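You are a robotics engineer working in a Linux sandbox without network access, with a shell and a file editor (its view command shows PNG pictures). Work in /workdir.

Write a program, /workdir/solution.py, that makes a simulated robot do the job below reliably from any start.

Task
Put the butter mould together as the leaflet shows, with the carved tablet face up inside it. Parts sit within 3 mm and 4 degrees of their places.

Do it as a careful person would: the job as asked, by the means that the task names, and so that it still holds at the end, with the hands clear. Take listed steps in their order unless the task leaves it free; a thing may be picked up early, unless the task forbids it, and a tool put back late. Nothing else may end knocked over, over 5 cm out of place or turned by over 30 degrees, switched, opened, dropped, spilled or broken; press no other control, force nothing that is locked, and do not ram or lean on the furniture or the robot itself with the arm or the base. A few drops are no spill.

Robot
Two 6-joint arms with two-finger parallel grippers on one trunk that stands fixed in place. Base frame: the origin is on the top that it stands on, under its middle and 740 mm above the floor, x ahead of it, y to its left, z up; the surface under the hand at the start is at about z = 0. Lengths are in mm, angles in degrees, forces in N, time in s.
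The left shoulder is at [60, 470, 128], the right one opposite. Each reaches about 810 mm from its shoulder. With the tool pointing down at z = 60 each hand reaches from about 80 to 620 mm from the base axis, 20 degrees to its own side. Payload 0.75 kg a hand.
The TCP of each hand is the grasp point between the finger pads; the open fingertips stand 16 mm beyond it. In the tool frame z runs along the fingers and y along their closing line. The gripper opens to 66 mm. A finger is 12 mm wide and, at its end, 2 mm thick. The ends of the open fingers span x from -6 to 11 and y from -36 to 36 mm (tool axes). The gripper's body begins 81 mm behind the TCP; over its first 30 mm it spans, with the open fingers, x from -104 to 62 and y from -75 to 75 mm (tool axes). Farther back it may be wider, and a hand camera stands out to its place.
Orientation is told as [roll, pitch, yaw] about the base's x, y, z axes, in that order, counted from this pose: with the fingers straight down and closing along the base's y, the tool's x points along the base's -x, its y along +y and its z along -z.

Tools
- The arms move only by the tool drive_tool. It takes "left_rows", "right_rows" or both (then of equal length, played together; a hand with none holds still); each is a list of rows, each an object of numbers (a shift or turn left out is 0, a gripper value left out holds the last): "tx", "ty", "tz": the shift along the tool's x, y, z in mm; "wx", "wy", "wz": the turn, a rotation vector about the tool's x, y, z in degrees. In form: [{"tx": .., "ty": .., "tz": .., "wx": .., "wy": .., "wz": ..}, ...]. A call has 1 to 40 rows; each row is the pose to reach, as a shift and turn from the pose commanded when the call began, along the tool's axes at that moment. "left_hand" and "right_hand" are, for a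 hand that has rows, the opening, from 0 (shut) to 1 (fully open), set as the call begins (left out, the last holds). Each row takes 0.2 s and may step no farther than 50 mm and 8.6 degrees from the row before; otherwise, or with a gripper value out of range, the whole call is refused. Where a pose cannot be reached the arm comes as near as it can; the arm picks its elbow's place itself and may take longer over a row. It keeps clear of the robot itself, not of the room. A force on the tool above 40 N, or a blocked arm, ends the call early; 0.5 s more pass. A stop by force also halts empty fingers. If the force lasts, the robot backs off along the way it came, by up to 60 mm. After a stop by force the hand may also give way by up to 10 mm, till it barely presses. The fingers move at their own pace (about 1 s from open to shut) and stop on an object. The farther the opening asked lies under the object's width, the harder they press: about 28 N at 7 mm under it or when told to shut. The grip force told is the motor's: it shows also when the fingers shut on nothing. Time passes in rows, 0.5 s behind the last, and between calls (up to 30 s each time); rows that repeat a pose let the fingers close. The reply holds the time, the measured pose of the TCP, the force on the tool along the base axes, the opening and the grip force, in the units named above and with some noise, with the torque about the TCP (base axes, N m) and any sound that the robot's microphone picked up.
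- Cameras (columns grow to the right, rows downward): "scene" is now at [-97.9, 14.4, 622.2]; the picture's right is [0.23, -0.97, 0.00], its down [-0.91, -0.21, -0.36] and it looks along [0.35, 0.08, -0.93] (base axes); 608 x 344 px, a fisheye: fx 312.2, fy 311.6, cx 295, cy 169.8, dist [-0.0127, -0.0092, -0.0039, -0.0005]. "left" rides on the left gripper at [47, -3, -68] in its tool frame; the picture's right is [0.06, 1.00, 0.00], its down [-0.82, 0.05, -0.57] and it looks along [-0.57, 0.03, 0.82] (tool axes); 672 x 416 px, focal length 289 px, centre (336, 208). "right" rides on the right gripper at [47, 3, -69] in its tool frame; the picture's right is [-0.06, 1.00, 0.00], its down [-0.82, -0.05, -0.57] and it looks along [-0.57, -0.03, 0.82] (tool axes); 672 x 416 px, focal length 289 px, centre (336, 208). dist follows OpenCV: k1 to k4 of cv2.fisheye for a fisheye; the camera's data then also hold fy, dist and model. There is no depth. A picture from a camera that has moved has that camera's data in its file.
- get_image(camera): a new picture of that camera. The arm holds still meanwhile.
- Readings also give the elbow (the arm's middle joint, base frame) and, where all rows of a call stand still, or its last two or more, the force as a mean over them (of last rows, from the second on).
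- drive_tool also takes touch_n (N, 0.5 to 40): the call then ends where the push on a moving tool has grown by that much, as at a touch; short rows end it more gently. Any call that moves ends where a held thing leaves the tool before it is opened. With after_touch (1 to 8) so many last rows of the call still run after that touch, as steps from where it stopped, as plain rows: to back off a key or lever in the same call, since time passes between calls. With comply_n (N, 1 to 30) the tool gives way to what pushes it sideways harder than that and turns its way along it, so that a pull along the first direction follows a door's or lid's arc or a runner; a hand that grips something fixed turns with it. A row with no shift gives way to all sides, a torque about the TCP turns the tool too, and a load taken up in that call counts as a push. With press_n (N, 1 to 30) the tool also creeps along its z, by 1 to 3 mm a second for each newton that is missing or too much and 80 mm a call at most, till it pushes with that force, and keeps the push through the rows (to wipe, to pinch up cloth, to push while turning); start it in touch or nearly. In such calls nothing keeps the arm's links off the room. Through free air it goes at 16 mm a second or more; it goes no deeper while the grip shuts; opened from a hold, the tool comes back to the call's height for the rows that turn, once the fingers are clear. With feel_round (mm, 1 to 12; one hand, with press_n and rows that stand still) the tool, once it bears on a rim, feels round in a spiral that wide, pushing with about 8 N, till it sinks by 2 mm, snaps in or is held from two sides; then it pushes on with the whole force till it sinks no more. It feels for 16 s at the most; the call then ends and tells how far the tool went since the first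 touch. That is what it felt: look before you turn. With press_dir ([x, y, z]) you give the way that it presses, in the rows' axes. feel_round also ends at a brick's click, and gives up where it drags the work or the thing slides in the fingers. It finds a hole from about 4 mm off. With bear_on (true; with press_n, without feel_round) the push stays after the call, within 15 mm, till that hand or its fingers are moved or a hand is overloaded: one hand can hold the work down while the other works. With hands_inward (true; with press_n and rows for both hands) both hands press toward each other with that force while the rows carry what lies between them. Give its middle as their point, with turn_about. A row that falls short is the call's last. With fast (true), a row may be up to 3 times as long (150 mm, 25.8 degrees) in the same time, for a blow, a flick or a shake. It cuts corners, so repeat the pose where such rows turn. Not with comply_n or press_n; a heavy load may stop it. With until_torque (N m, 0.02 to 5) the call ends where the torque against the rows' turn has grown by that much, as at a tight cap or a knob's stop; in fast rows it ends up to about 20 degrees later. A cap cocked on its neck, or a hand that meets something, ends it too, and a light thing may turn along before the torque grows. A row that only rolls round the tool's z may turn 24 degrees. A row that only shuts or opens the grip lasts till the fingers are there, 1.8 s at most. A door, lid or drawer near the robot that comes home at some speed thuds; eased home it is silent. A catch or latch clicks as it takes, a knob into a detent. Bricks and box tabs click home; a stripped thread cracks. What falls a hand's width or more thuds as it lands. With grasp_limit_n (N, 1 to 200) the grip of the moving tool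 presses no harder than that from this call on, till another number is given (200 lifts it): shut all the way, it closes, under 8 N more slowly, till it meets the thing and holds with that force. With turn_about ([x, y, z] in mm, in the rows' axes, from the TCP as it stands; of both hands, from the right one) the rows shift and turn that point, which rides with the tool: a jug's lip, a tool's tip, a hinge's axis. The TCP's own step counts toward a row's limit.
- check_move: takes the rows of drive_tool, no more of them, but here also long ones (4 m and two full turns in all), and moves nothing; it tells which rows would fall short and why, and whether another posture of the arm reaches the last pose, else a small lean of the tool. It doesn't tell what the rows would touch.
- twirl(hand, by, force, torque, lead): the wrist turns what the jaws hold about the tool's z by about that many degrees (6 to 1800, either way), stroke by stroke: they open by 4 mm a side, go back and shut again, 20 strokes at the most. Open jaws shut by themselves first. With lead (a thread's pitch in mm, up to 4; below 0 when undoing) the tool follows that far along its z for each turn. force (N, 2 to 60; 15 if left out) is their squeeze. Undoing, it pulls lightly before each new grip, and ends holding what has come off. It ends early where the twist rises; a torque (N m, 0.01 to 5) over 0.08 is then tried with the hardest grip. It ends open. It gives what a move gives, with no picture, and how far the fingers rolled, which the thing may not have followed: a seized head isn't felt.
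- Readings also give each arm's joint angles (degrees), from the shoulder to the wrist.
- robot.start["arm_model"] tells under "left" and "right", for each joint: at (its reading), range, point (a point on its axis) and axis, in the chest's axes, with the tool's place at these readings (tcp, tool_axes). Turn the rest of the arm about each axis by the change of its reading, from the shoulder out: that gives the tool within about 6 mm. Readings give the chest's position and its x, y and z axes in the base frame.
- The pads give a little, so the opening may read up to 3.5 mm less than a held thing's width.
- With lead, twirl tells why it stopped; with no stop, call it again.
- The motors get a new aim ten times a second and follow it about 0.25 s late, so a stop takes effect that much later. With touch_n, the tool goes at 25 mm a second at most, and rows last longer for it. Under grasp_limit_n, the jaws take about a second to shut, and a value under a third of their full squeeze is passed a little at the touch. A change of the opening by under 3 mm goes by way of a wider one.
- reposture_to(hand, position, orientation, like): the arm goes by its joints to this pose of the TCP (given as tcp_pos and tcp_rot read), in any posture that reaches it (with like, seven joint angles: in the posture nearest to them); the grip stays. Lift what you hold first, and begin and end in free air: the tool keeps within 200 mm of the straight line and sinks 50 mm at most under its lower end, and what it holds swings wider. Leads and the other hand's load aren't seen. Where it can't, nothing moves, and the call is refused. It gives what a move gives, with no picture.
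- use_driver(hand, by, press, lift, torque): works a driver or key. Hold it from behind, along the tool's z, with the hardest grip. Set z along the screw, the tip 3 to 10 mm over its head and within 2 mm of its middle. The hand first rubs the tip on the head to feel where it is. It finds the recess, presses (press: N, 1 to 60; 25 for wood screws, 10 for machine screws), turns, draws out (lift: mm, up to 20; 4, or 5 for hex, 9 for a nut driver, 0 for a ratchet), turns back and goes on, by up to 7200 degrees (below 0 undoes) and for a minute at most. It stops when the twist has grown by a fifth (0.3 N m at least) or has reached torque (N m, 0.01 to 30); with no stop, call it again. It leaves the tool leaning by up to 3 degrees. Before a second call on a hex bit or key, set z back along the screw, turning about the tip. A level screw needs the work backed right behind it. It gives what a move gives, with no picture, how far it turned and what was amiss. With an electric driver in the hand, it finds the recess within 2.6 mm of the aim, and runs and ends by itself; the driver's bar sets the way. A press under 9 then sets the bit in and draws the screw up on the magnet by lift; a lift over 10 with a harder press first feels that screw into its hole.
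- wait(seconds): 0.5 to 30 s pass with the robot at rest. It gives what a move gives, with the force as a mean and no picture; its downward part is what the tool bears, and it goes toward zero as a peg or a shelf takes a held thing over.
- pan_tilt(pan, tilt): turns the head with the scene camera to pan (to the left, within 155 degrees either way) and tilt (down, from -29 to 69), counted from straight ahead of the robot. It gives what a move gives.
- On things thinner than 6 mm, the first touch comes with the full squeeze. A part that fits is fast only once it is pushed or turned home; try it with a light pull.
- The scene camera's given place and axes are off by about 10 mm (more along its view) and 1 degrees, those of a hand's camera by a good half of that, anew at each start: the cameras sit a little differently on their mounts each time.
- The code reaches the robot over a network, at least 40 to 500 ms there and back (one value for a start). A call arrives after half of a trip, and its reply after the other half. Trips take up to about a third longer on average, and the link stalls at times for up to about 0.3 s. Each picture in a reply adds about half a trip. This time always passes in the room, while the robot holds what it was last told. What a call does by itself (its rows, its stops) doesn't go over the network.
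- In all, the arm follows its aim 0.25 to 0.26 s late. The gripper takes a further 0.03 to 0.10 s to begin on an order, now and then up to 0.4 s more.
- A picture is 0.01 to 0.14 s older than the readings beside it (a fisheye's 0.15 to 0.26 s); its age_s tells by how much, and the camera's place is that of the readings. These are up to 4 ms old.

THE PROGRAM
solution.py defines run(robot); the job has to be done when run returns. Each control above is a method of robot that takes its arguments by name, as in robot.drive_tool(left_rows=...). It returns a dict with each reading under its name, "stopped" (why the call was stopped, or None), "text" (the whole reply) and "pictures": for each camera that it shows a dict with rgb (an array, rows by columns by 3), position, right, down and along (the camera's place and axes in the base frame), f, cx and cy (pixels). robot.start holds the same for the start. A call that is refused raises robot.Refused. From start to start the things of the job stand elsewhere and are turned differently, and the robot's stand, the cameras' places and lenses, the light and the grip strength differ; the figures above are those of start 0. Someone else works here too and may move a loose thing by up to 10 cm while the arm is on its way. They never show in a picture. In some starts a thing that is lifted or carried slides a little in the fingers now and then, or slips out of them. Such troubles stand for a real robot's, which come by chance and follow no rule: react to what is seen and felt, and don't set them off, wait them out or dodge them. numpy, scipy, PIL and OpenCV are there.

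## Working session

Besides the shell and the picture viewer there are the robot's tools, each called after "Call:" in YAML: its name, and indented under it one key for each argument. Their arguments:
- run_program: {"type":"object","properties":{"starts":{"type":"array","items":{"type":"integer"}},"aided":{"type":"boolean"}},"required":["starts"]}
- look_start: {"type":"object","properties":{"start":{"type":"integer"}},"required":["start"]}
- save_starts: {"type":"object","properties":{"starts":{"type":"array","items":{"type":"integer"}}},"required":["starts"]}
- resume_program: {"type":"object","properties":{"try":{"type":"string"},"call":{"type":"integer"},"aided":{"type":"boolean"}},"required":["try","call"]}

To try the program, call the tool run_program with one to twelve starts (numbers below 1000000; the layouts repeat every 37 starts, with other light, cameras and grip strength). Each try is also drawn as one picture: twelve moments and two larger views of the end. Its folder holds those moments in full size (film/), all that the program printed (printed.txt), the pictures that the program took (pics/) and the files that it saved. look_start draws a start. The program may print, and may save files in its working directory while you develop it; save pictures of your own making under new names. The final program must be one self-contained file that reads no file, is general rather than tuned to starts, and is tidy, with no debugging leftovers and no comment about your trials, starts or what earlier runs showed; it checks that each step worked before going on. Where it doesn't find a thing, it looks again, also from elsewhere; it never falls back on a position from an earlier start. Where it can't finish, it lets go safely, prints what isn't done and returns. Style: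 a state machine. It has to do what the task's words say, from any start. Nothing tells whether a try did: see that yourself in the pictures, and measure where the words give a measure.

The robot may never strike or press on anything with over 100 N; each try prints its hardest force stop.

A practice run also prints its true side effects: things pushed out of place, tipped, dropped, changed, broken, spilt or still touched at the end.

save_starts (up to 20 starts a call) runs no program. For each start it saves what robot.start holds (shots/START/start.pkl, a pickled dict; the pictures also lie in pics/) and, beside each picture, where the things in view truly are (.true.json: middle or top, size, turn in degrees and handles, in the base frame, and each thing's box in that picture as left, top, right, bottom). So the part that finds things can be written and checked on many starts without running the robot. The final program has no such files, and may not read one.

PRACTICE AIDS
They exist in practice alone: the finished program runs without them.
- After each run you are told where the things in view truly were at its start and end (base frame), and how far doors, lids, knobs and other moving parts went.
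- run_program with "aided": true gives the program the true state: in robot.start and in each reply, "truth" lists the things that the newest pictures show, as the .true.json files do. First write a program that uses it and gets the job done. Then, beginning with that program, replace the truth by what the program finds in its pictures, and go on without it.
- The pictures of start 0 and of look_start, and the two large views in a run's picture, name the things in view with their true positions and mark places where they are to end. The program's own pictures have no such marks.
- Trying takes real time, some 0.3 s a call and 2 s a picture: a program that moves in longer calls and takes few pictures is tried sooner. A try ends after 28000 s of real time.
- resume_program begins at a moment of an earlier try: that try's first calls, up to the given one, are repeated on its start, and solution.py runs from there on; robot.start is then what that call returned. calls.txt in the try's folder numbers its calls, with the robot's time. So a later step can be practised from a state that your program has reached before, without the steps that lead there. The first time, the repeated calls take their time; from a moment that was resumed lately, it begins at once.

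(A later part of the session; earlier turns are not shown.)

```bash
cd /workdir; cat dev/src/4_arm.py
```

```text
# ---------------------------------------------------------------- arms

class Trouble(Exception):
    """A step didn't go as it should."""


class Slipped(Trouble):
    """The hand has lost what it held."""


class Missing(Trouble):
    """A thing isn't where it was believed to be."""


FULL_OPENING = 66.
TIP = np.array([2.8, 0, 16])
FINGER_LINE = np.array([[18., 23.6, -34.6], [7.7, 2.1, 16], [7.7, 0, 16], [-2.1, 0, 16], [-21.9, 5.4, -40]])
HAND_BOXES = [[[-104, -75, -115], [62, 75, -81]], [[-50, -50, -230], [50, 50, -115]], [[25, -25, -100], [75, 25, -58]]]
FINGER_BOXES = np.array([[[-4, 0, 8], [9, 5, 16]], [[-9, 0, -6], [12, 11, 8]], [[-20, 0, -34], [18, 24, -6]],
                         [[-25, 0, -81], [22, 45, -34]]])
SLACK = (.8, .8, .8, .25, .25, .25)
LONGEST_REACH, SHORTEST_REACH = 590., 135.
FRICTION = np.array([.2, .7, .5, .35, .45, .3])
IDLE_JOINTS = np.array([1, 0, 0, 1, 0, 1])
SHAKE = (1.8, 1.8, -1.6, -1.6, 1.4, 1.4, -1.2, -1.2, 1., 1., -.8, -.8, 0)
CLEARANCE = 22.
SEEN = .55


def hand_boxes(opening):
    finger = FINGER_BOXES + [0, opening / 2, 0]
    return np.r_[HAND_BOXES, finger, np.sort(finger * [1, -1, 1], 1)]


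def wrist_of(pose):
    return pose[..., :3, 3] - HAND * pose[..., :3, 2]


def distance(a, b):
    """How far a hand moves between two poses, with a degree counted as a mm and a half."""
    step = six(inv(a) @ b)
    return norm(step[:3]) + 1.5 * norm(step[3:])


class Arm:
    """An arm with its gripper and camera. Poses given to it are true poses of the tool."""

    def __init__(self, robot, belief, scene, side):
        self.robot, self.scene, self.side = robot, scene, side
        self.outward = 1 if side == 'left' else -1
        self.shoulder = motion(60, 470 * self.outward, 128)
        self.linkage = Linkage(belief, self.shoulder)
        self.tool = Frame(belief, Frame(belief, self.linkage, np.eye(4), (.7, .3, .7, .2, .3, .2)), np.eye(4), SLACK)
        self.read(robot.start)
        picture = robot.start['pictures'][side]
        self.camera = Camera(belief, self.tool, inv(self.reading) @ camera_pose(picture), (3.5, 3, 6.5, .35, .35, .35), picture)
        self.held, self.held_width = None, 0.
        self.calibrated = False
        self.bias, self.trend = np.zeros(6), np.zeros(6)
        self.looked_from = self.reading
        self.anchor()

    def anchor(self):
        """Make the measured pose the commanded one."""
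        self.command, self.aim = self.reading, self.linkage.joints
        self.read(self.robot.reposture_to(hand=self.side, **self.posture))

    def read(self, reply):
        roll, pitch, yaw = reply[self.side + '_tcp_rot']
        self.reading = motion(*reply[self.side + '_tcp_pos'], rz=yaw) @ motion(ry=pitch) @ motion(rx=roll) @ DOWN
        self.linkage.joints = inverse(inv(self.shoulder) @ self.reading)
        self.opening = reply[self.side + '_gripper_width']
        self.force = np.array(reply[self.side + '_ft_force'])
        self.posture = {name: list(reply[self.side + key])
                        for name, key in (('position', '_tcp_pos'), ('orientation', '_tcp_rot'), ('like', '_joint angles'))}

    def pose(self):
        return self.tool.pose()

    def joints_for(self, pose):
        """The joint readings at which the tool truly has this pose."""
        beyond = self.tool.parent.value @ self.tool.value
        joints = inverse(inv(self.linkage.root.pose()) @ pose @ inv(beyond)) - self.linkage.errors.value
        return wrap(joints)

    def stretch(self, poses):
        return norm(wrist_of(poses) - self.shoulder[:3, 3], axis=-1)

    def reaches(self, pose):
        joints = self.joints_for(pose)
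        return self.stretch(pose) < LONGEST_REACH + 4 and (joints > JOINT_RANGE[0]).all() and (joints < JOINT_RANGE[1]).all()

    def within_reach(self, pose):
        """The pose, shifted toward or away from the shoulder if it is out of reach."""
        wrist = wrist_of(pose) - self.shoulder[:3, 3]
        radius = norm(wrist[:2])
        wanted = np.clip(radius, SHORTEST_REACH, np.sqrt(max(LONGEST_REACH ** 2 - wrist[2] ** 2, SHORTEST_REACH ** 2)))
        return motion(*wrist[:2] * (wanted / radius - 1)) @ pose

    # ---- paths

    def chart(self, pose):
        """Place, lean and turn of a tool pose; the turn counts as the wrist has to make it."""
        axis = np.cross([0, 0, -1.], pose[:3, 2])
        lean = axis / (norm(axis) + 1e-12) * np.degrees(np.arctan2(norm(axis), -pose[2, 2]))
        turn = heading((inv(motion(0, 0, 0, *lean)) @ pose @ DOWN)[:, 0])
        joints = self.joints_for(pose)
        near = joints[0] - joints[5] - self.linkage.errors.value[5]
        return np.r_[pose[:3, 3], lean[:2], near + wrap(turn - near)]

    def line(self, corners, pace, turn_pace=7.):
        """Poses along straight legs between corners of the chart."""
        poses = []
        for a, b in zip(corners, corners[1:]):
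            count = int(np.ceil(max(norm(b[:3] - a[:3]) / pace, (norm(b[3:5] - a[3:5]) + abs(b[5] - a[5])) / turn_pace)))
            for u in np.linspace(a, b, count + 1)[1:]:
                poses.append(self.within_reach(motion(*u[:5]) @ motion(rz=u[5]) @ DOWN))
        return poses

    def clearance(self, poses, obstacles, opening):
        poses = np.asarray(poses)
        gap = gaps(poses, hand_boxes(opening), obstacles)
        if self.held is not None:
            gap = np.minimum(gap, gaps(poses @ self.held.value, self.held.shape.hulls, obstacles))
        return gap

    def route(self, goal, pace, margin):
        """The lowest way to the goal that keeps clear of things: up, across, maybe round, and down."""
        obstacles = self.scene.obstacles(without=self.held)
        start, end = self.chart(self.pose()), self.chart(goal)
        middle, best = (start + end) / 2, (-np.inf, None)
        detours = [np.r_[middle[:2] + shift, 0, middle[3:5], turn] for shift in ((-70, 0), (0, 90), (0, -90), (70, 0), (-140, 0))
                   for turn in (middle[5], start[5], end[5])]
        options = [(rise, None) for rise in range(0, 200, 20)]
        options += [(rise, via) for via in detours for rise in range(0, 200, 40)]
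        for rise, via in sorted(options, key=lambda option: option[0] + 70 * (option[1] is not None)):
            corners = [np.r_[u[:2], max(start[2], end[2]) + rise, u[3:]] for u in (start, via, end) if u is not None]
            poses = self.line([start] + corners + [end], pace) or [goal]
            aside = np.min([[norm(pose[:2, 3] - other[:2, 3]) + 90 * norm(pose[:3, 0] - other[:3, 0]) for pose in poses]
                            for other in (self.pose(), goal)], 0)
            spare = self.clearance(poses, obstacles, self.opening) - np.minimum(margin, aside)
            spare = np.where(aside > 4, spare, 0).min()
            if spare > best[0] and all(self.reaches(pose) for pose in poses[2::2]):
                best = spare, poses
                if spare >= 0:
                    break
        if best[0] < -margin * .6:
            raise Trouble('there is no clear way for the %s arm' % self.side)
        return best[1]

    # ---- driving

    def play(self, commands, opening=None, push=None):
        """Drive through commanded joint angles, in as few calls as the rows' limits allow."""
        poses, last = [], inverse(inv(self.shoulder) @ self.command)
        for joints in commands:
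            step = six(inv(forward(last)[0]) @ forward(joints)[0])
            count = int(max(norm(step[:3]) / 45, norm(step[3:]) / 8.2)) + 1
            poses += [self.shoulder @ forward(between)[0] for between in np.linspace(last, joints, count + 1)[1:]]
            last = joints
        while poses:
            rows = list(itertools.takewhile(lambda row: norm(row[3:]) < 165, (six(inv(self.command) @ pose) for pose in poses[:40])))
            order = {self.side + '_rows': [dict(zip(('tx', 'ty', 'tz', 'wx', 'wy', 'wz'), map(float, row))) for row in rows]}
            if opening is not None:
                order[self.side + '_hand'] = float(np.clip(opening / FULL_OPENING, 0, 1))
            if push is not None:
                order.update(press_n=push, press_dir=list(map(float, -self.command[2, :3])))
            reply = self.robot.drive_tool(**order)
            self.read(reply)
            self.command, poses = poses[len(rows) - 1], poses[len(rows):]
            if reply['stopped']:
                self.command, self.aim = self.reading, self.linkage.joints
            if self.held is not None and opening is None and self.opening < self.held_width - 5:
                raise Slipped('the %s slipped from the fingers' % self.held.kind)
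            if reply['stopped']:
                raise Trouble(reply['stopped'])

    def lead(self, joints, trend):
        """What a command must add to joint angles for sag, and for friction along the trend."""
        load = norm(forward(joints)[0][:2, 3]) / 330
        return self.bias + trend * FRICTION * [1, load, 1, 1, 1, 1] - [0, .9 * load, .35, 0, 0, 0]

    def follow(self, poses, shake=False, opening=None, push=None):
        """Drive through poses; a fading shake frees the joints that friction would hold off their aim."""
        targets = [self.joints_for(pose) for pose in poses]
        if shake:
            targets += targets[-1:] * (len(SHAKE) - len(targets))
        commands, last = [], self.linkage.joints
        for i, joints in enumerate(targets):
            self.trend = np.where(abs(joints - last) > .04, np.sign(joints - last), self.trend)
            left = len(targets) - i
            if shake and left <= len(SHAKE):
                self.trend = np.where(IDLE_JOINTS, SHAKE[-left], self.trend)
            commands.append(joints + self.lead(joints, self.trend))
            last = joints
        self.aim = targets[-1]
        self.play(commands + commands[-1:], opening, push)

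    def press(self, poses, push):
        """Drive through poses while the tool sinks as far as this push takes it."""
        try:
            self.follow(poses, push=push)
        finally:
            self.anchor()

    def slide(self, goal, pace, shake=False, opening=None):
        """Go straight to a pose near by."""
        self.follow(self.line([self.chart(self.pose()), self.chart(goal)], pace, pace / 2) or [goal], shake, opening)

    def settle(self, goal, pace=4.):
        """Go straight to a pose in free air, and learn how far the joints lag there."""
        self.slide(goal, pace, shake=True)
        self.bias += .6 * np.clip(self.aim - self.linkage.joints, -1, 1)

    def travel(self, goal, margin=CLEARANCE, opening=None):
        self.follow(self.route(goal, 42. if self.held is None else 28., margin), opening=opening)

    def rise(self, height, pace=6.):
        """Go straight up, and on if the arm sags."""
        goal = raised(self.pose(), height)
        self.slide(goal, pace)
        short = goal[2, 3] - self.pose()[2, 3]
        if short > max(2, height / 4):
            self.slide(raised(goal, short), pace)

    def set_fingers(self, opening):
        joints = inverse(inv(self.shoulder) @ self.command)
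        self.play([joints] * 2, opening)
        for _ in range(4):
            before = self.opening
            self.play([joints], opening)
            if abs(self.opening - before) < .6:
                break

    def rest_pose(self, swing=25):
        """A pose on the arm's own side, out of the head camera's way."""
        return self.shoulder @ motion(rz=self.outward * swing) @ motion(x=260, z=125) @ motion(rz=-self.outward * swing) @ DOWN

    def park(self, swing=25):
        if distance(self.pose(), self.rest_pose(swing)) > 70:
            self.travel(self.rest_pose(swing))

    # ---- seeing

    def finger_lines(self):
        return [apply(self.pose(), (FINGER_LINE + [0, self.opening / 2, 0]) * [1, s, 1]) for s in BOTH]

    def finger_samples(self):
        points, directions = [], []
        for sign, line in zip(BOTH, self.finger_lines()):
            for a, b, count in ((line[0], line[1], 30), (line[2], line[3], 8), (line[3], line[4], 30)):
                points.append(np.linspace(a, b, count + 4)[3:-1])
                directions.append(np.tile(-sign * (b - a) / norm(b - a), (count, 1)))
        points = np.concatenate(points)
        return edge_samples(self.camera, np.zeros(len(points), int), points, np.concatenate(directions), FINGER)

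    def snap(self):
        return self.robot.get_image(camera=self.side)['pictures'][self.side]['rgb']

    def calibrate(self):
        """Learn where the camera sits on the hand from the fingers' outline at two openings."""
        before = self.camera.belief.snapshot()
        for opening in (FULL_OPENING, 16):
            self.set_fingers(opening)
            if fit(self.camera, Picture(self.snap()), [self.tool], self.finger_samples)[self.tool].share < .65:
                self.camera.belief.restore(before)
                return
        self.calibrated = True

    def finger_mask(self, size):
        mask = np.zeros(size, np.uint8)
        for sign, line in zip(BOTH, self.finger_lines()):
            pixels = self.camera.project(line)
            sideways = self.camera.project(line[:1] + sign * 300 * self.pose()[:3, 1])
            downward = pixels[4] + 5 * (pixels[4] - pixels[3])
            outline = np.r_[sideways, pixels, [downward, [sideways[0, 0], downward[1]]]]
            cv2.fillPoly(mask, [np.rint(outline).astype(np.int32)], 1)
        return cv2.dilate(mask, np.ones((9, 9))) > 0

    def look(self, *needed):
        """Fit all that the hand camera shows; the needed things have to be where they are expected."""
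        self.tool.fade(.95 * np.exp(-distance(self.looked_from, self.reading) / 250), SLACK)
        self.looked_from = self.reading
        rgb = self.snap()
        self.picture = Picture(rgb, self.finger_mask(rgb.shape[:2]))
        before = self.camera.belief.snapshot()
        sights = observe(self.camera, self.picture, self.scene.known(), needed)
        for thing in needed:
            sight = pooled(sights, thing)
            if sight.share < SEEN or sight.count < 25:
                self.camera.belief.restore(before)
                raise Missing(thing)
        for side in self.scene.all('side'):
            if side in sights and sights[side].share > SEEN and abs(side.grooves) < 3:
                self.find_grooves(side)
        return sights

    def find_grooves(self, side):
        """Weigh on which face a side has its grooves, by their dark mouths in its top edge."""
        eye = self.camera.pose()[:3, 3]
        for x in (-GROOVE_X, GROOVE_X):
            points = apply(side.pose(), [(x + dx, y, SIDE_HEIGHT + .1) for y in (4.5, -4.5, -.5) for dx in (-3, 0, 3)])
            pixels = self.camera.project(points)
            if norm(points[0] - eye) < 260 and self.picture.shows(pixels).all() \
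                    and (first_hits(self.scene.known(), eye, points) > 1).all():
                ahead, behind, middle = sample(self.picture.light, pixels.reshape(3, 3, 2)).mean(1)
                side.grooves += np.clip(4 * (abs(ahead - middle) - abs(behind - middle)) / middle, -1, 1)
        if side.grooves < 0:
            side.grooves = -side.grooves
            side.attach(side.parent, side.value @ HALF_TURN, (.7, .7, .2, 1, .1, .5))
```

```bash
cd /workdir; cat dev/src/6_job.py; cat dev/hook.py dev/env.py dev/build.sh dev/ed.py dev/x2.py dev/xr.py dev/lg.sh dev/ov.py
```

```text
# ---------------------------------------------------------------- the job

class State(Enum):
    PREPARE = auto()
    SURVEY = auto()
    CHOOSE = auto()
    INSPECT = auto()
    GRASP = auto()
    CARRY = auto()
    INSERT = auto()
    RELEASE = auto()
    CHECK = auto()
    RETREAT = auto()
    FINISH = auto()
    GIVE_UP = auto()
    DONE = auto()


PATIENCE = 8


class Job:
    """The state machine. Each state is a method that returns the next state."""

    def __init__(self, robot):
        self.robot, self.belief = robot, Belief()
        self.scene = Scene(robot, self.belief)
        self.arms = [Arm(robot, self.belief, self.scene, side) for side in ('left', 'right')]
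        self.placed = {}
        self.sited = False
        self.plan = None
        self.troubles, self.reason = 0, ''

    def run(self, state=State.PREPARE):
        while state is not State.DONE:
            try:
                state = getattr(self, state.name.lower())()
            except (Trouble, self.robot.Refused) as trouble:
                state = self.recover(state, trouble)

    def recover(self, state, trouble):
        """Note what a trouble tells about the things, and choose how to go on."""
        self.troubles += 1
        self.reason = str(trouble)
        if isinstance(trouble, Slipped):
            arm = self.plan.arm
            self.scene.lose(arm.held)
            arm.held = None
        if state is State.GIVE_UP:
            return State.DONE
        return State.RETREAT if self.troubles < PATIENCE else State.GIVE_UP

    def retreat(self):
        """Take the working hand up and out of whatever it is in."""
        if self.plan is not None:
            arm = self.plan.arm
            if arm.held is None and arm.opening < 30:
                arm.set_fingers(36)
            arm.rise(45)
        return State.SURVEY

    def give_up(self):
        print('Not done:', ', '.join(ORDER[len(self.placed):]), '-', self.reason)
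        return State.DONE

    # ---- finding things

    def prepare(self):
        """Take both hands out of the head camera's way, and learn how their cameras sit."""
        self.scene.survey()
        for arm, swing in itertools.product(self.arms, (25, -10, 60)):
            if not arm.calibrated:
                arm.travel(arm.rest_pose(swing), margin=60)
                arm.calibrate()
        if not all(arm.calibrated for arm in self.arms):
            raise Trouble('the fingers were not seen')
        return State.SURVEY

    def survey(self):
        for swing in (25, 100, -10):
            for arm in self.arms:
                arm.park(swing)
            self.scene.survey()
            if not self.scene.lost:
                return State.CHOOSE
        raise Trouble('not found: ' + ', '.join(getattr(thing, 'kind', 'leaflet') for thing in self.scene.lost))

    def choose(self):
        """Plan the next step of the leaflet."""
        if len(self.placed) == len(ORDER):
            return State.FINISH
        for arm in self.arms:
            if arm.held is not None:
                self.plan = self.plan_held(arm)
                return State.CARRY
        self.plan = None if self.sited else self.plan_base()
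        if self.plan is None:
            self.sited = True
            self.plan = self.plan_part(ORDER[len(self.placed)])
        return State.INSPECT

    def plan_base(self):
        """How to bring the base to where the arms can work on it; None if it stands well."""
        base = self.scene.base
        for site in base_sites(self.scene, self.arms)[:150]:
            if distance(site, base.pose()) < 1:
                break
            plan = best_plan(self.scene, self.arms, [base], None, either_way('base', site))
            if plan is not None:
                return plan
        return None

    def free_seats(self, kind):
        taken = [seat for part, seat in self.placed.items() if part.kind == kind]
        return [turned for seat in SEATS[kind] for turned in either_way(kind, seat)
                if all(norm(seat[:3, 3] - other[:3, 3]) > 20 for other in taken)]

    def plan_part(self, kind):
        """How to fit a part of this kind, or else how to set it down in the other arm's reach."""
        parts = [part for part in self.scene.all(kind) if part not in self.placed]
        plan = best_plan(self.scene, self.arms, parts, self.scene.base, self.free_seats(kind))
        if plan is not None:
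            return plan
        for part in parts:
            for place in shared_places(self.scene, self.arms, part)[:60]:
                plan = best_plan(self.scene, self.arms, [part], None, [place])
                if plan is not None:
                    return plan
        raise Trouble('no arm can bring the %s to the base' % kind)

    def plan_held(self, arm):
        """Where to bring the part that an arm already holds: to its seat, or else onto the table."""
        part, plan = arm.held, None
        if part.kind == ORDER[len(self.placed)]:
            plan = best_plan(self.scene, [arm], [part], self.scene.base, self.free_seats(part.kind))
        for place in shared_places(self.scene, self.arms, part)[:100] if plan is None else ():
            plan = plan or best_plan(self.scene, [arm], [part], None, [place])
        if plan is None:
            raise Trouble('there is no place for the %s' % part.kind)
        return plan

    def inspect(self):
        """Look at the part from well above, and choose the grasp anew with what that shows."""
        _, arm, part, grasp, parent, seat = self.plan
        for other in self.arms:
            if other is not arm:
                other.park()
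        for shift, height in ((45, 125), (20, 85), (70, 95)):
            view = arm.within_reach(raised(part.pose() @ grasp @ motion(x=shift), height))
            arm.travel(view, margin=35, opening=FULL_OPENING)
            arm.look(part)
            if part.kind != 'side' or part.grooves > .8:
                break
        seats = either_way(part.kind, seat) if parent is None else self.free_seats(part.kind)
        self.plan = best_plan(self.scene, [arm], [part], parent, seats)
        return State.CHOOSE if self.plan is None else State.GRASP

    # ---- moving a part

    def grasp(self):
        _, arm, part, grasp, _, _ = self.plan
        grip = GRIPS[part.kind]
        arm.travel(raised(part.pose() @ grasp, grip.depth + 30), opening=grip.opening)
        for _ in range(3):
            arm.settle(raised(part.pose() @ grasp, grip.depth + 10))
            arm.look(part)
            miss = six(inv(raised(part.pose() @ grasp, grip.depth + 10)) @ arm.pose())
            if norm(miss[:2]) < 3 and norm(miss[3:]) < 1.5:
                break
        arm.settle(part.pose() @ grasp)
        if (arm.pose() - part.pose() @ grasp)[2, 3] > 3:
            raise Trouble('the fingers did not get round the %s' % part.kind)
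        held = inv(arm.pose()) @ part.pose()
        arm.set_fingers(0)
        if not grip.width - 5 < arm.opening < grip.width + 3:
            raise Trouble('the fingers did not close on the %s' % part.kind)
        self.take(arm, part, held, grasp)
        arm.rise(8 if part.kind == 'base' else 25)
        return State.CARRY

    @staticmethod
    def take(arm, part, held, grasp):
        """Hang the part on the tool; the shutting fingers have centred it and turned it square."""
        error = six(held @ grasp)
        free = part.kind == 'rammer'
        value = motion(*error * [1, 0, 1, free, 1, free]) @ inv(grasp)
        arm.held, arm.held_width = part, arm.opening
        part.attach(arm.tool, value, (1.5, .4, 1.5, 2.5 if free else .6, 2, 2.5 if free else .5), grasp @ motion(z=6))

    def target(self):
        """Where the held part has to go, in the light of how the sides really stand."""
        _, _, part, _, parent, seat = self.plan
        if parent is None:
            return seat
        sides = [side for side in self.placed if side.kind == 'side']
        if part.kind == 'side' or not sides:
            return parent.pose() @ seat
        marks = sorted((apply(side.value, [seat[0, 3] * np.sign(side.value[0, 0]), 0, SIDE_HEIGHT]) for side in sides),
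                       key=lambda mark: mark[1])
        middle = (marks[0] + marks[1]) / 2
        return parent.pose() @ motion(*middle[:2], rz=heading(marks[1] - marks[0]) - 90) @ motion(x=-seat[0, 3]) @ seat

    def tool_for(self, height):
        return raised(self.target(), height) @ inv(self.plan.part.value)

    def miss(self):
        """How the held part stands from its target, in the target's axes."""
        return six(inv(self.target()) @ self.plan.part.pose())

    def carry(self):
        _, arm, part, grasp, parent, _ = self.plan
        if parent is None:
            arm.travel(self.tool_for(8 if part.kind == 'base' else ABOVE), margin=14 if part.kind == 'base' else CLEARANCE)
        else:
            back = motion(x=-30 * (part.kind == 'rammer'))
            arm.travel(arm.within_reach(self.tool_for(ENTRIES[part.kind].top + 32) @ back))
        part.loosen((2, .1, 2, .2, 2, .2), grasp @ motion(z=6))
        arm.look(*([part] if parent is None else [part, parent]))
        return State.INSERT

    def tool_leaning(self, corner, *place):
        return self.target() @ leaning(self.plan.part.kind, corner, *place) @ inv(self.plan.part.value)

    def heights(self):
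        """How high the corners of the part's underside are over their places."""
        part = self.plan.part
        x, y, z = ENTRIES[part.kind].corner
        return apply(inv(self.target()) @ part.pose(), [(sx * x, sy * y, z) for sx in BOTH for sy in BOTH])[:, 2] - z

    def seated(self):
        return self.heights().max() < min(5, ENTRIES[self.plan.part.kind].rim / 2) and norm(self.miss()[:2]) < 3.5

    def insert(self):
        """Lower the part; where it stays on a rim, lift it, look and aim again."""
        _, arm, part, _, parent, seat = self.plan
        if parent is None:
            self.push_home(4)
            return State.RELEASE
        entry = ENTRIES[part.kind]
        stretch = {corner: arm.stretch(self.tool_leaning(corner, *entry.approach[0])) for corner in leading_corners(seat)}
        corners = [corner for corner in sorted(stretch, key=stretch.get) if stretch[corner] < LONGEST_REACH]
        for corner in itertools.islice(itertools.cycle(corners), 6):
            if self.enter(corner):
                return State.RELEASE
            self.lift_out()
        raise Trouble('the %s does not go in' % part.kind)

    def lift_out(self):
        self.plan.arm.rise(max(8, ENTRIES[self.plan.part.kind].top + 12 - self.heights().min()))

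    def enter(self, corner):
        """One try at a seat; tells if the part went all the way in."""
        _, arm, part, _, _, _ = self.plan
        entry = ENTRIES[part.kind]
        self.aim(corner)
        arm.follow(arm.line([arm.chart(arm.pose())] + [arm.chart(self.tool_leaning(corner, *place)) for place in entry.approach[1:]], 2))
        *start, height = entry.approach[-1]
        way = [arm.chart(self.tool_leaning(corner, *place, height)) for place in [start] + entry.sweep]
        rest = [arm.chart(self.tool_leaning(corner, 1, 1, height, 0))]
        touch_down = [self.tool_leaning(corner, *start, height)] * 6
        arm.press(touch_down + arm.line(way, .7) + arm.line(way[-1:] + rest, 1, 1.2), 2.5)
        self.push_home(4)
        self.look_in_touch()
        for _ in range(2):
            if not self.seated() and self.heights().min() < entry.rim - 3:
                self.push_home(4, wiggle=4)
                self.look_in_touch()
        return self.seated()

    def aim(self, corner):
        """Hold the part leaning over its seat, corrected by pictures."""
        _, arm, part, grasp, parent, _ = self.plan
        x, y, height = ENTRIES[part.kind].approach[0]
        if norm(self.miss()[:2]) > 10:
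            arm.slide(arm.within_reach(self.tool_leaning(corner, x, y, height + 15)), 10)
        for _ in range(4):
            arm.settle(self.tool_leaning(corner, x, y, height), 2.)
            part.loosen((.2, .05, .2, .1, .3, .1), grasp @ motion(z=6))
            arm.look(part, parent)
            miss = six(inv(self.tool_leaning(corner, x, y, height) @ part.value) @ part.pose())
            if norm(miss[:2]) < 1.2 and norm(miss[3:]) < 1 and miss[2] > -3:
                return
            arm.rise(6)
        arm.settle(self.tool_leaning(corner, x, y, height), 2.)

    def push_home(self, push, wiggle=0):
        """Hold the part square over its place and push it down till it sinks no more."""
        _, arm, part, _, parent, seat = self.plan
        outward = 0 if parent is None else -inward(seat) * ENTRIES[part.kind].outward
        shifts = [(0, 0)] if not wiggle else [(-1, 0), (1, 0), (0, 0), (0, -1), (0, 1), (0, 0)]
        for _ in range(5):
            height = self.miss()[2]
            way = [arm.chart(self.target() @ motion(x * wiggle, y * wiggle + outward, height) @ inv(part.value)) for x, y in shifts]
            poses = arm.line([arm.chart(arm.pose())] + way, 1, 1)
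            arm.press(poses + poses[-1:] * int(np.clip(height / 2.5, 4, 20)), push)
            shifts = [(0, 0)]
            if height - self.miss()[2] < 1.5 or self.miss()[2] < 0:
                break

    def look_in_touch(self):
        _, arm, part, grasp, parent, _ = self.plan
        part.loosen((1, .1, 1, .3, 2.5, .3), grasp @ motion(z=6))
        parent.loosen((1.5, 1.5, 0, 0, 0, .7))
        for other in self.placed:
            other.loosen((.3, .3, .1, .8 if other.kind == 'side' else .2, .1, .2))
        arm.look(part, parent)

    def release(self):
        _, arm, part, _, parent, seat = self.plan
        pose = part.pose()
        arm.held = None
        arm.set_fingers(GRIPS[part.kind].opening)
        if parent is None:
            part.attach(None, planar(*pose[:2, 3], heading(pose[:, 0])), (2, 2, .2, .1, .1, 1.5))
        else:
            part.attach(parent, seat @ motion(*six(inv(seat) @ inv(parent.pose()) @ pose) / 2), (1, 1, 1.5, 1.5, 1, .6))
            for other in self.placed:
                other.loosen((.3, .3, .1, .8 if other.kind == 'side' else .2, .1, .2))
            parent.loosen((1, 1, 0, 0, 0, .5))
        arm.rise(GRIPS[part.kind].depth + 25)
        return State.CHECK

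    def check(self):
        _, arm, part, grasp, parent, seat = self.plan
        arm.travel(arm.within_reach(raised(part.pose() @ grasp @ motion(x=45), 80)), opening=FULL_OPENING)
        arm.look(part)
        if parent is None:
            self.sited = True
            return State.SURVEY
        if not self.seated():
            raise Trouble('the %s is not seated' % part.kind)
        flat = six(inv(seat) @ part.value) * [1, 1, 0, 0, 0, 1]
        part.attach(parent, seat @ motion(*np.clip(flat, -1, 1)), (.5, .5, .2, .4, .1, .3))
        self.placed[part] = seat
        return State.SURVEY

    def finish(self):
        for arm in self.arms:
            arm.park()
        print('The butter mould is together.')
        return State.DONE


def run(robot):
    Job(robot).run()


# ======== DEV HOOKS (not part of the final program)
exec(open('/workdir/dev/dbg.py').read())
import os,traceback
cv2.setNumThreads(1)
DEV=dict(n=0,job=None,clock=0,truth=None,log=open('dev.txt','w'),rec=[],t0=time.time())
os.makedirs('ov',exist_ok=True);os.makedirs('st',exist_ok=True)
def dlog(*a): print(f"[{DEV['clock']:5.0f}]",*a,file=DEV['log'],flush=True)
class Spy:
    def __init__(s,robot): s._r=robot;s.start=robot.start;s.Refused=robot.Refused;s.calls=0
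    def __getattr__(s,name):
        def call(**kw):
            s.calls+=1;r=getattr(s._r,name)(**kw)
            DEV['clock']=r.get('clock',DEV['clock']);DEV['call']=s.calls
            if r.get('truth'):DEV['truth']=r['truth']
            if r.get('stopped'):dlog('STOPPED',r['stopped'])
            for w in('sound','heard','thud','click'):
                if w in r.get('text',''):dlog('TEXT',[l for l in r['text'].split('\n') if w in l]);break
            if name=='get_image':DEV['rgb']=r['pictures'][kw['camera']]['rgb']
            return r
        return call
def _logged(f,head):
  def g(camera,picture,bodies,needed=(),**kw):
    if head and camera.fisheye is None: return f(camera,picture,bodies,needed,**kw)
    t=time.process_time();n=DEV['n']=DEV['n']+1;rgb=DEV['rgb']
    B=camera.belief;before={b:inv(camera.pose())@b.pose() for b in bodies}
    if DEV.get('keep',True):
        pdump((camera,bodies,needed,kw,np.packbits(picture.mask)),f'ov/{n:03d}.pkl');cv2.imwrite(f'ov/{n:03d}.png',rgb[...,::-1])
    DEV['jog']=[];s=f(camera,picture,bodies,needed,**kw)
    txt=' '.join(f"{'*'*(b in needed)}{b.kind[:4] if ' ' not in b.kind else b.kind[0]+'h'}:{v.count}/{v.share:.2f}" for b,v in s.items() if v.count)
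    mv=[six(inv(before[b])@inv(camera.pose())@b.pose()).round(1) for b in needed]
    dlog(f'  {"HEAD" if head else "pic"} {n} call {DEV["call"]} ({time.process_time()-t:.1f}s)',txt,*mv)
    cv2.imwrite(f'ov/{n:03d}.jpg',draw(camera,picture,bodies,rgb,text=f"{n} {DEV.get('state')} "+txt)[...,::-1],[1,92])
    return s
  return g
observe=_logged(observe,False);match=_logged(match,True)
_play=Arm.play
def play(self,commands,opening=None,push=None):
    q0=self.linkage.joints
    try:_play(self,commands,opening,push)
    finally:
        DEV['rec'].append(dict(side=self.side,state=DEV.get('state'),q0=q0,cmd=np.array(commands),aim=self.aim,q=self.linkage.joints,trend=self.trend.copy(),bias=self.bias.copy(),force=self.force,held=self.held and self.held.kind,width=self.opening,clock=DEV['clock']))
        j=DEV['job']
        if DEV.get('state')=='insert' and self.held: dlog(f'    n{len(commands)} P{push} miss',j.miss().round(1),'F',self.force.round(),'dq',(self.aim-self.linkage.joints).round(2),'w',self.opening)
Arm.play=play
def _wrap(name):
    f=getattr(Job,name)
    def g(self,*a):
        DEV['state']=name;p=self.plan
        if name!='recover':pdump(self,f'st/{DEV["call"]}_{name}.pkl')
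        dlog(name.upper(),f'call {DEV["call"]}',*([p.arm.side,p.part.kind,'w',p.arm.opening] if p and name not in('choose','survey','finish') else []),*([repr(a[1]),getattr(a[1].args[0],'kind','')] if name=='recover' else []))
        if name=='recover':print(f"{DEV['clock']:.0f}s",a[0].name,p and p.part.kind,str(a[1])[:70] if not isinstance(a[1],Missing) else 'missing '+a[1].args[0].kind)
        r=f(self,*a);p=self.plan
        if name in('choose','inspect') and p: dlog(f'  plan {p.arm.side} {p.part.kind} cost {p.cost:.1f} grasp',six(p.grasp@DOWN).round(),'at',p.part.pose()[:3,3].round(),'seat',six(p.seat).round())
        if name=='check' and p and p.parent is not None: dlog('  seated',six(inv(p.seat)@p.part.value).round(1))
        if name=='carry' and p: dlog('  in hand',six(p.part.value@p.grasp).round(1),'errors',p.arm.linkage.errors.value.round(1))
        if name=='prepare': dlog('  mounts',*[a.camera.value[:3,3].round(1) for a in self.arms])
        return r
    setattr(Job,name,g)
for _n in [s.name.lower() for s in State if hasattr(Job,s.name.lower())]+['recover']:_wrap(_n)
def tmiss(job):
    part=job.plan.part;tr=DEV['truth'] or []
    b=[t for t in tr if t['name']=='butter mould base'];c=[t for t in tr if NAMES[t['name']]==part.kind]
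    if not b or not c:return None
    t=min(c,key=lambda t:norm(np.subtract(t['centre'],part.pose()[:3,3])))
    return t['centre'][2]-dict(tablet=30,side=51,end=55,clamp=76,rammer=97,base=0)[part.kind],t['tilt']
_enter=Job.enter
def enter(self,corner):
    DEV['touch']=0;ok=_enter(self,corner);p=self.plan
    dlog('  ENTER',p.part.kind,ok,'looks',DEV['touch'],'true',tmiss(self),self.miss().round(1),'hand',six(p.part.value@p.grasp).round(1),corner);return ok
Job.enter=enter
_touch=Job.look_in_touch
def touch(self):
    _touch(self);DEV['touch']+=1;dlog('   touch',self.miss().round(1),self.heights().round(1),'true',tmiss(self))
Job.look_in_touch=touch
def run(robot):
    try:
        if 'RESUME' in globals():
            spy=Spy(robot);f=RESUME.split('/')[-1][:-4].split('_',1);spy.calls=DEV['call']=int(f[0])
            job=DEV['job']=pload('/workdir/runs/'+RESUME,spy)
            if 'experiment' in globals(): experiment(job)
            else: job.run(State[f[1].upper()])
        else: job=DEV['job']=Job(Spy(robot));job.run()
    except Exception: dlog(traceback.format_exc());print(traceback.format_exc()[-600:])
    pickle.dump(DEV['rec'],open('rec.pkl','wb'));print(f"cpu {time.process_time():.0f} real {time.time()-DEV['t0']:.0f}")
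import glob as _g
for _f in sorted(_g.glob('/workdir/dev/src/[1-9]_*.py')): exec(open(_f).read())
exec(open('/workdir/dev/dbg.py').read())
def gam(rgb,g=.6): return (255*(rgb/255.)**g).astype(np.uint8)
def loadpic(run,n):
    d=glob.glob(f'/workdir/runs/{run}')[0]
    cam,bodies,needed,kw,m=pload(f'{d}/ov/{n:03d}.pkl');rgb=cv2.imread(f'{d}/ov/{n:03d}.png')[...,::-1].copy()
    mask=np.unpackbits(m)[:rgb.shape[0]*rgb.shape[1]].reshape(rgb.shape[:2])>0
    return cam,bodies,needed,kw,Picture(rgb,mask),rgb
#!/bin/bash
cd /workdir; cat dev/src/[1-9]_*.py > dev/clean.py
if [ "$1" = clean ]; then cp dev/clean.py solution.py; else cat dev/clean.py dev/hook.py $1 > solution.py; fi
python3 -m py_compile solution.py && wc -l solution.py
def sub(p,a,b,new):
    s=open(p).read();assert s.count(a)>=1,a;i=s.index(a);j=s.index(b,i) if b else i+len(a);open(p,'w').write(s[:i]+new+s[j:])
G,B,S,A,P,J=[f'/workdir/dev/src/{n}.py' for n in('1_geometry','2_belief','3_survey','4_arm','5_plan','6_job')];H='/workdir/dev/hook.py'
_enter2=Job.enter
TR={}
def enter(self,corner):
    ok=_enter2(self,corner);n=TR[self.plan.part]=TR.get(self.plan.part,0)+1
    return ok and n>=2
Job.enter=enter
CANDS=sorted(glob.glob('/workdir/runs/013_start[02]/st/*_insert.pkl'))
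_run=run
def run(robot):
    global RESUME
    def d(f):
        j=pload(f);return sum(norm(a.reading[:3,3]-robot.start[a.side+'_tcp_pos']) for a in j.arms)
    RESUME=min(CANDS,key=d)[len('/workdir/runs/'):];print(RESUME);_run(robot)
#!/bin/bash
# lg.sh RUN START FROM TO [p: with pictures] [n: with moves]
awk -v a=${3:-0} -v b=${4:-99999} '{t=substr($0,2,5)+0; if($0!~/^\[/ || (t>=a&&t<=b)) print}' /workdir/runs/$1_start$2/dev.txt | { [[ $5 == *n* ]] && cat || grep -v "^\[ *[0-9]*\]     n"; } | { [[ $5 == *p* ]] && cat || grep -v "  pic \|  HEAD "; } | sed 's/  */ /g' | cut -c1-${W:-230}
import sys,cv2,glob
from mont import *
d=glob.glob(f'/workdir/runs/{sys.argv[1]}*start{sys.argv[2]}')[0];a=sys.argv[3:];ext='jpg';scale=1
if a[0]=='raw':ext='png';a=a[1:]
ims=[cv2.imread(f'{d}/ov/{int(i):03d}.{ext}')[...,::-1] for i in a]
save(montage(ims,2 if len(ims)>2 else 1,scale=1 if len(ims)>2 else 2),'/workdir/pics/a.png')
```

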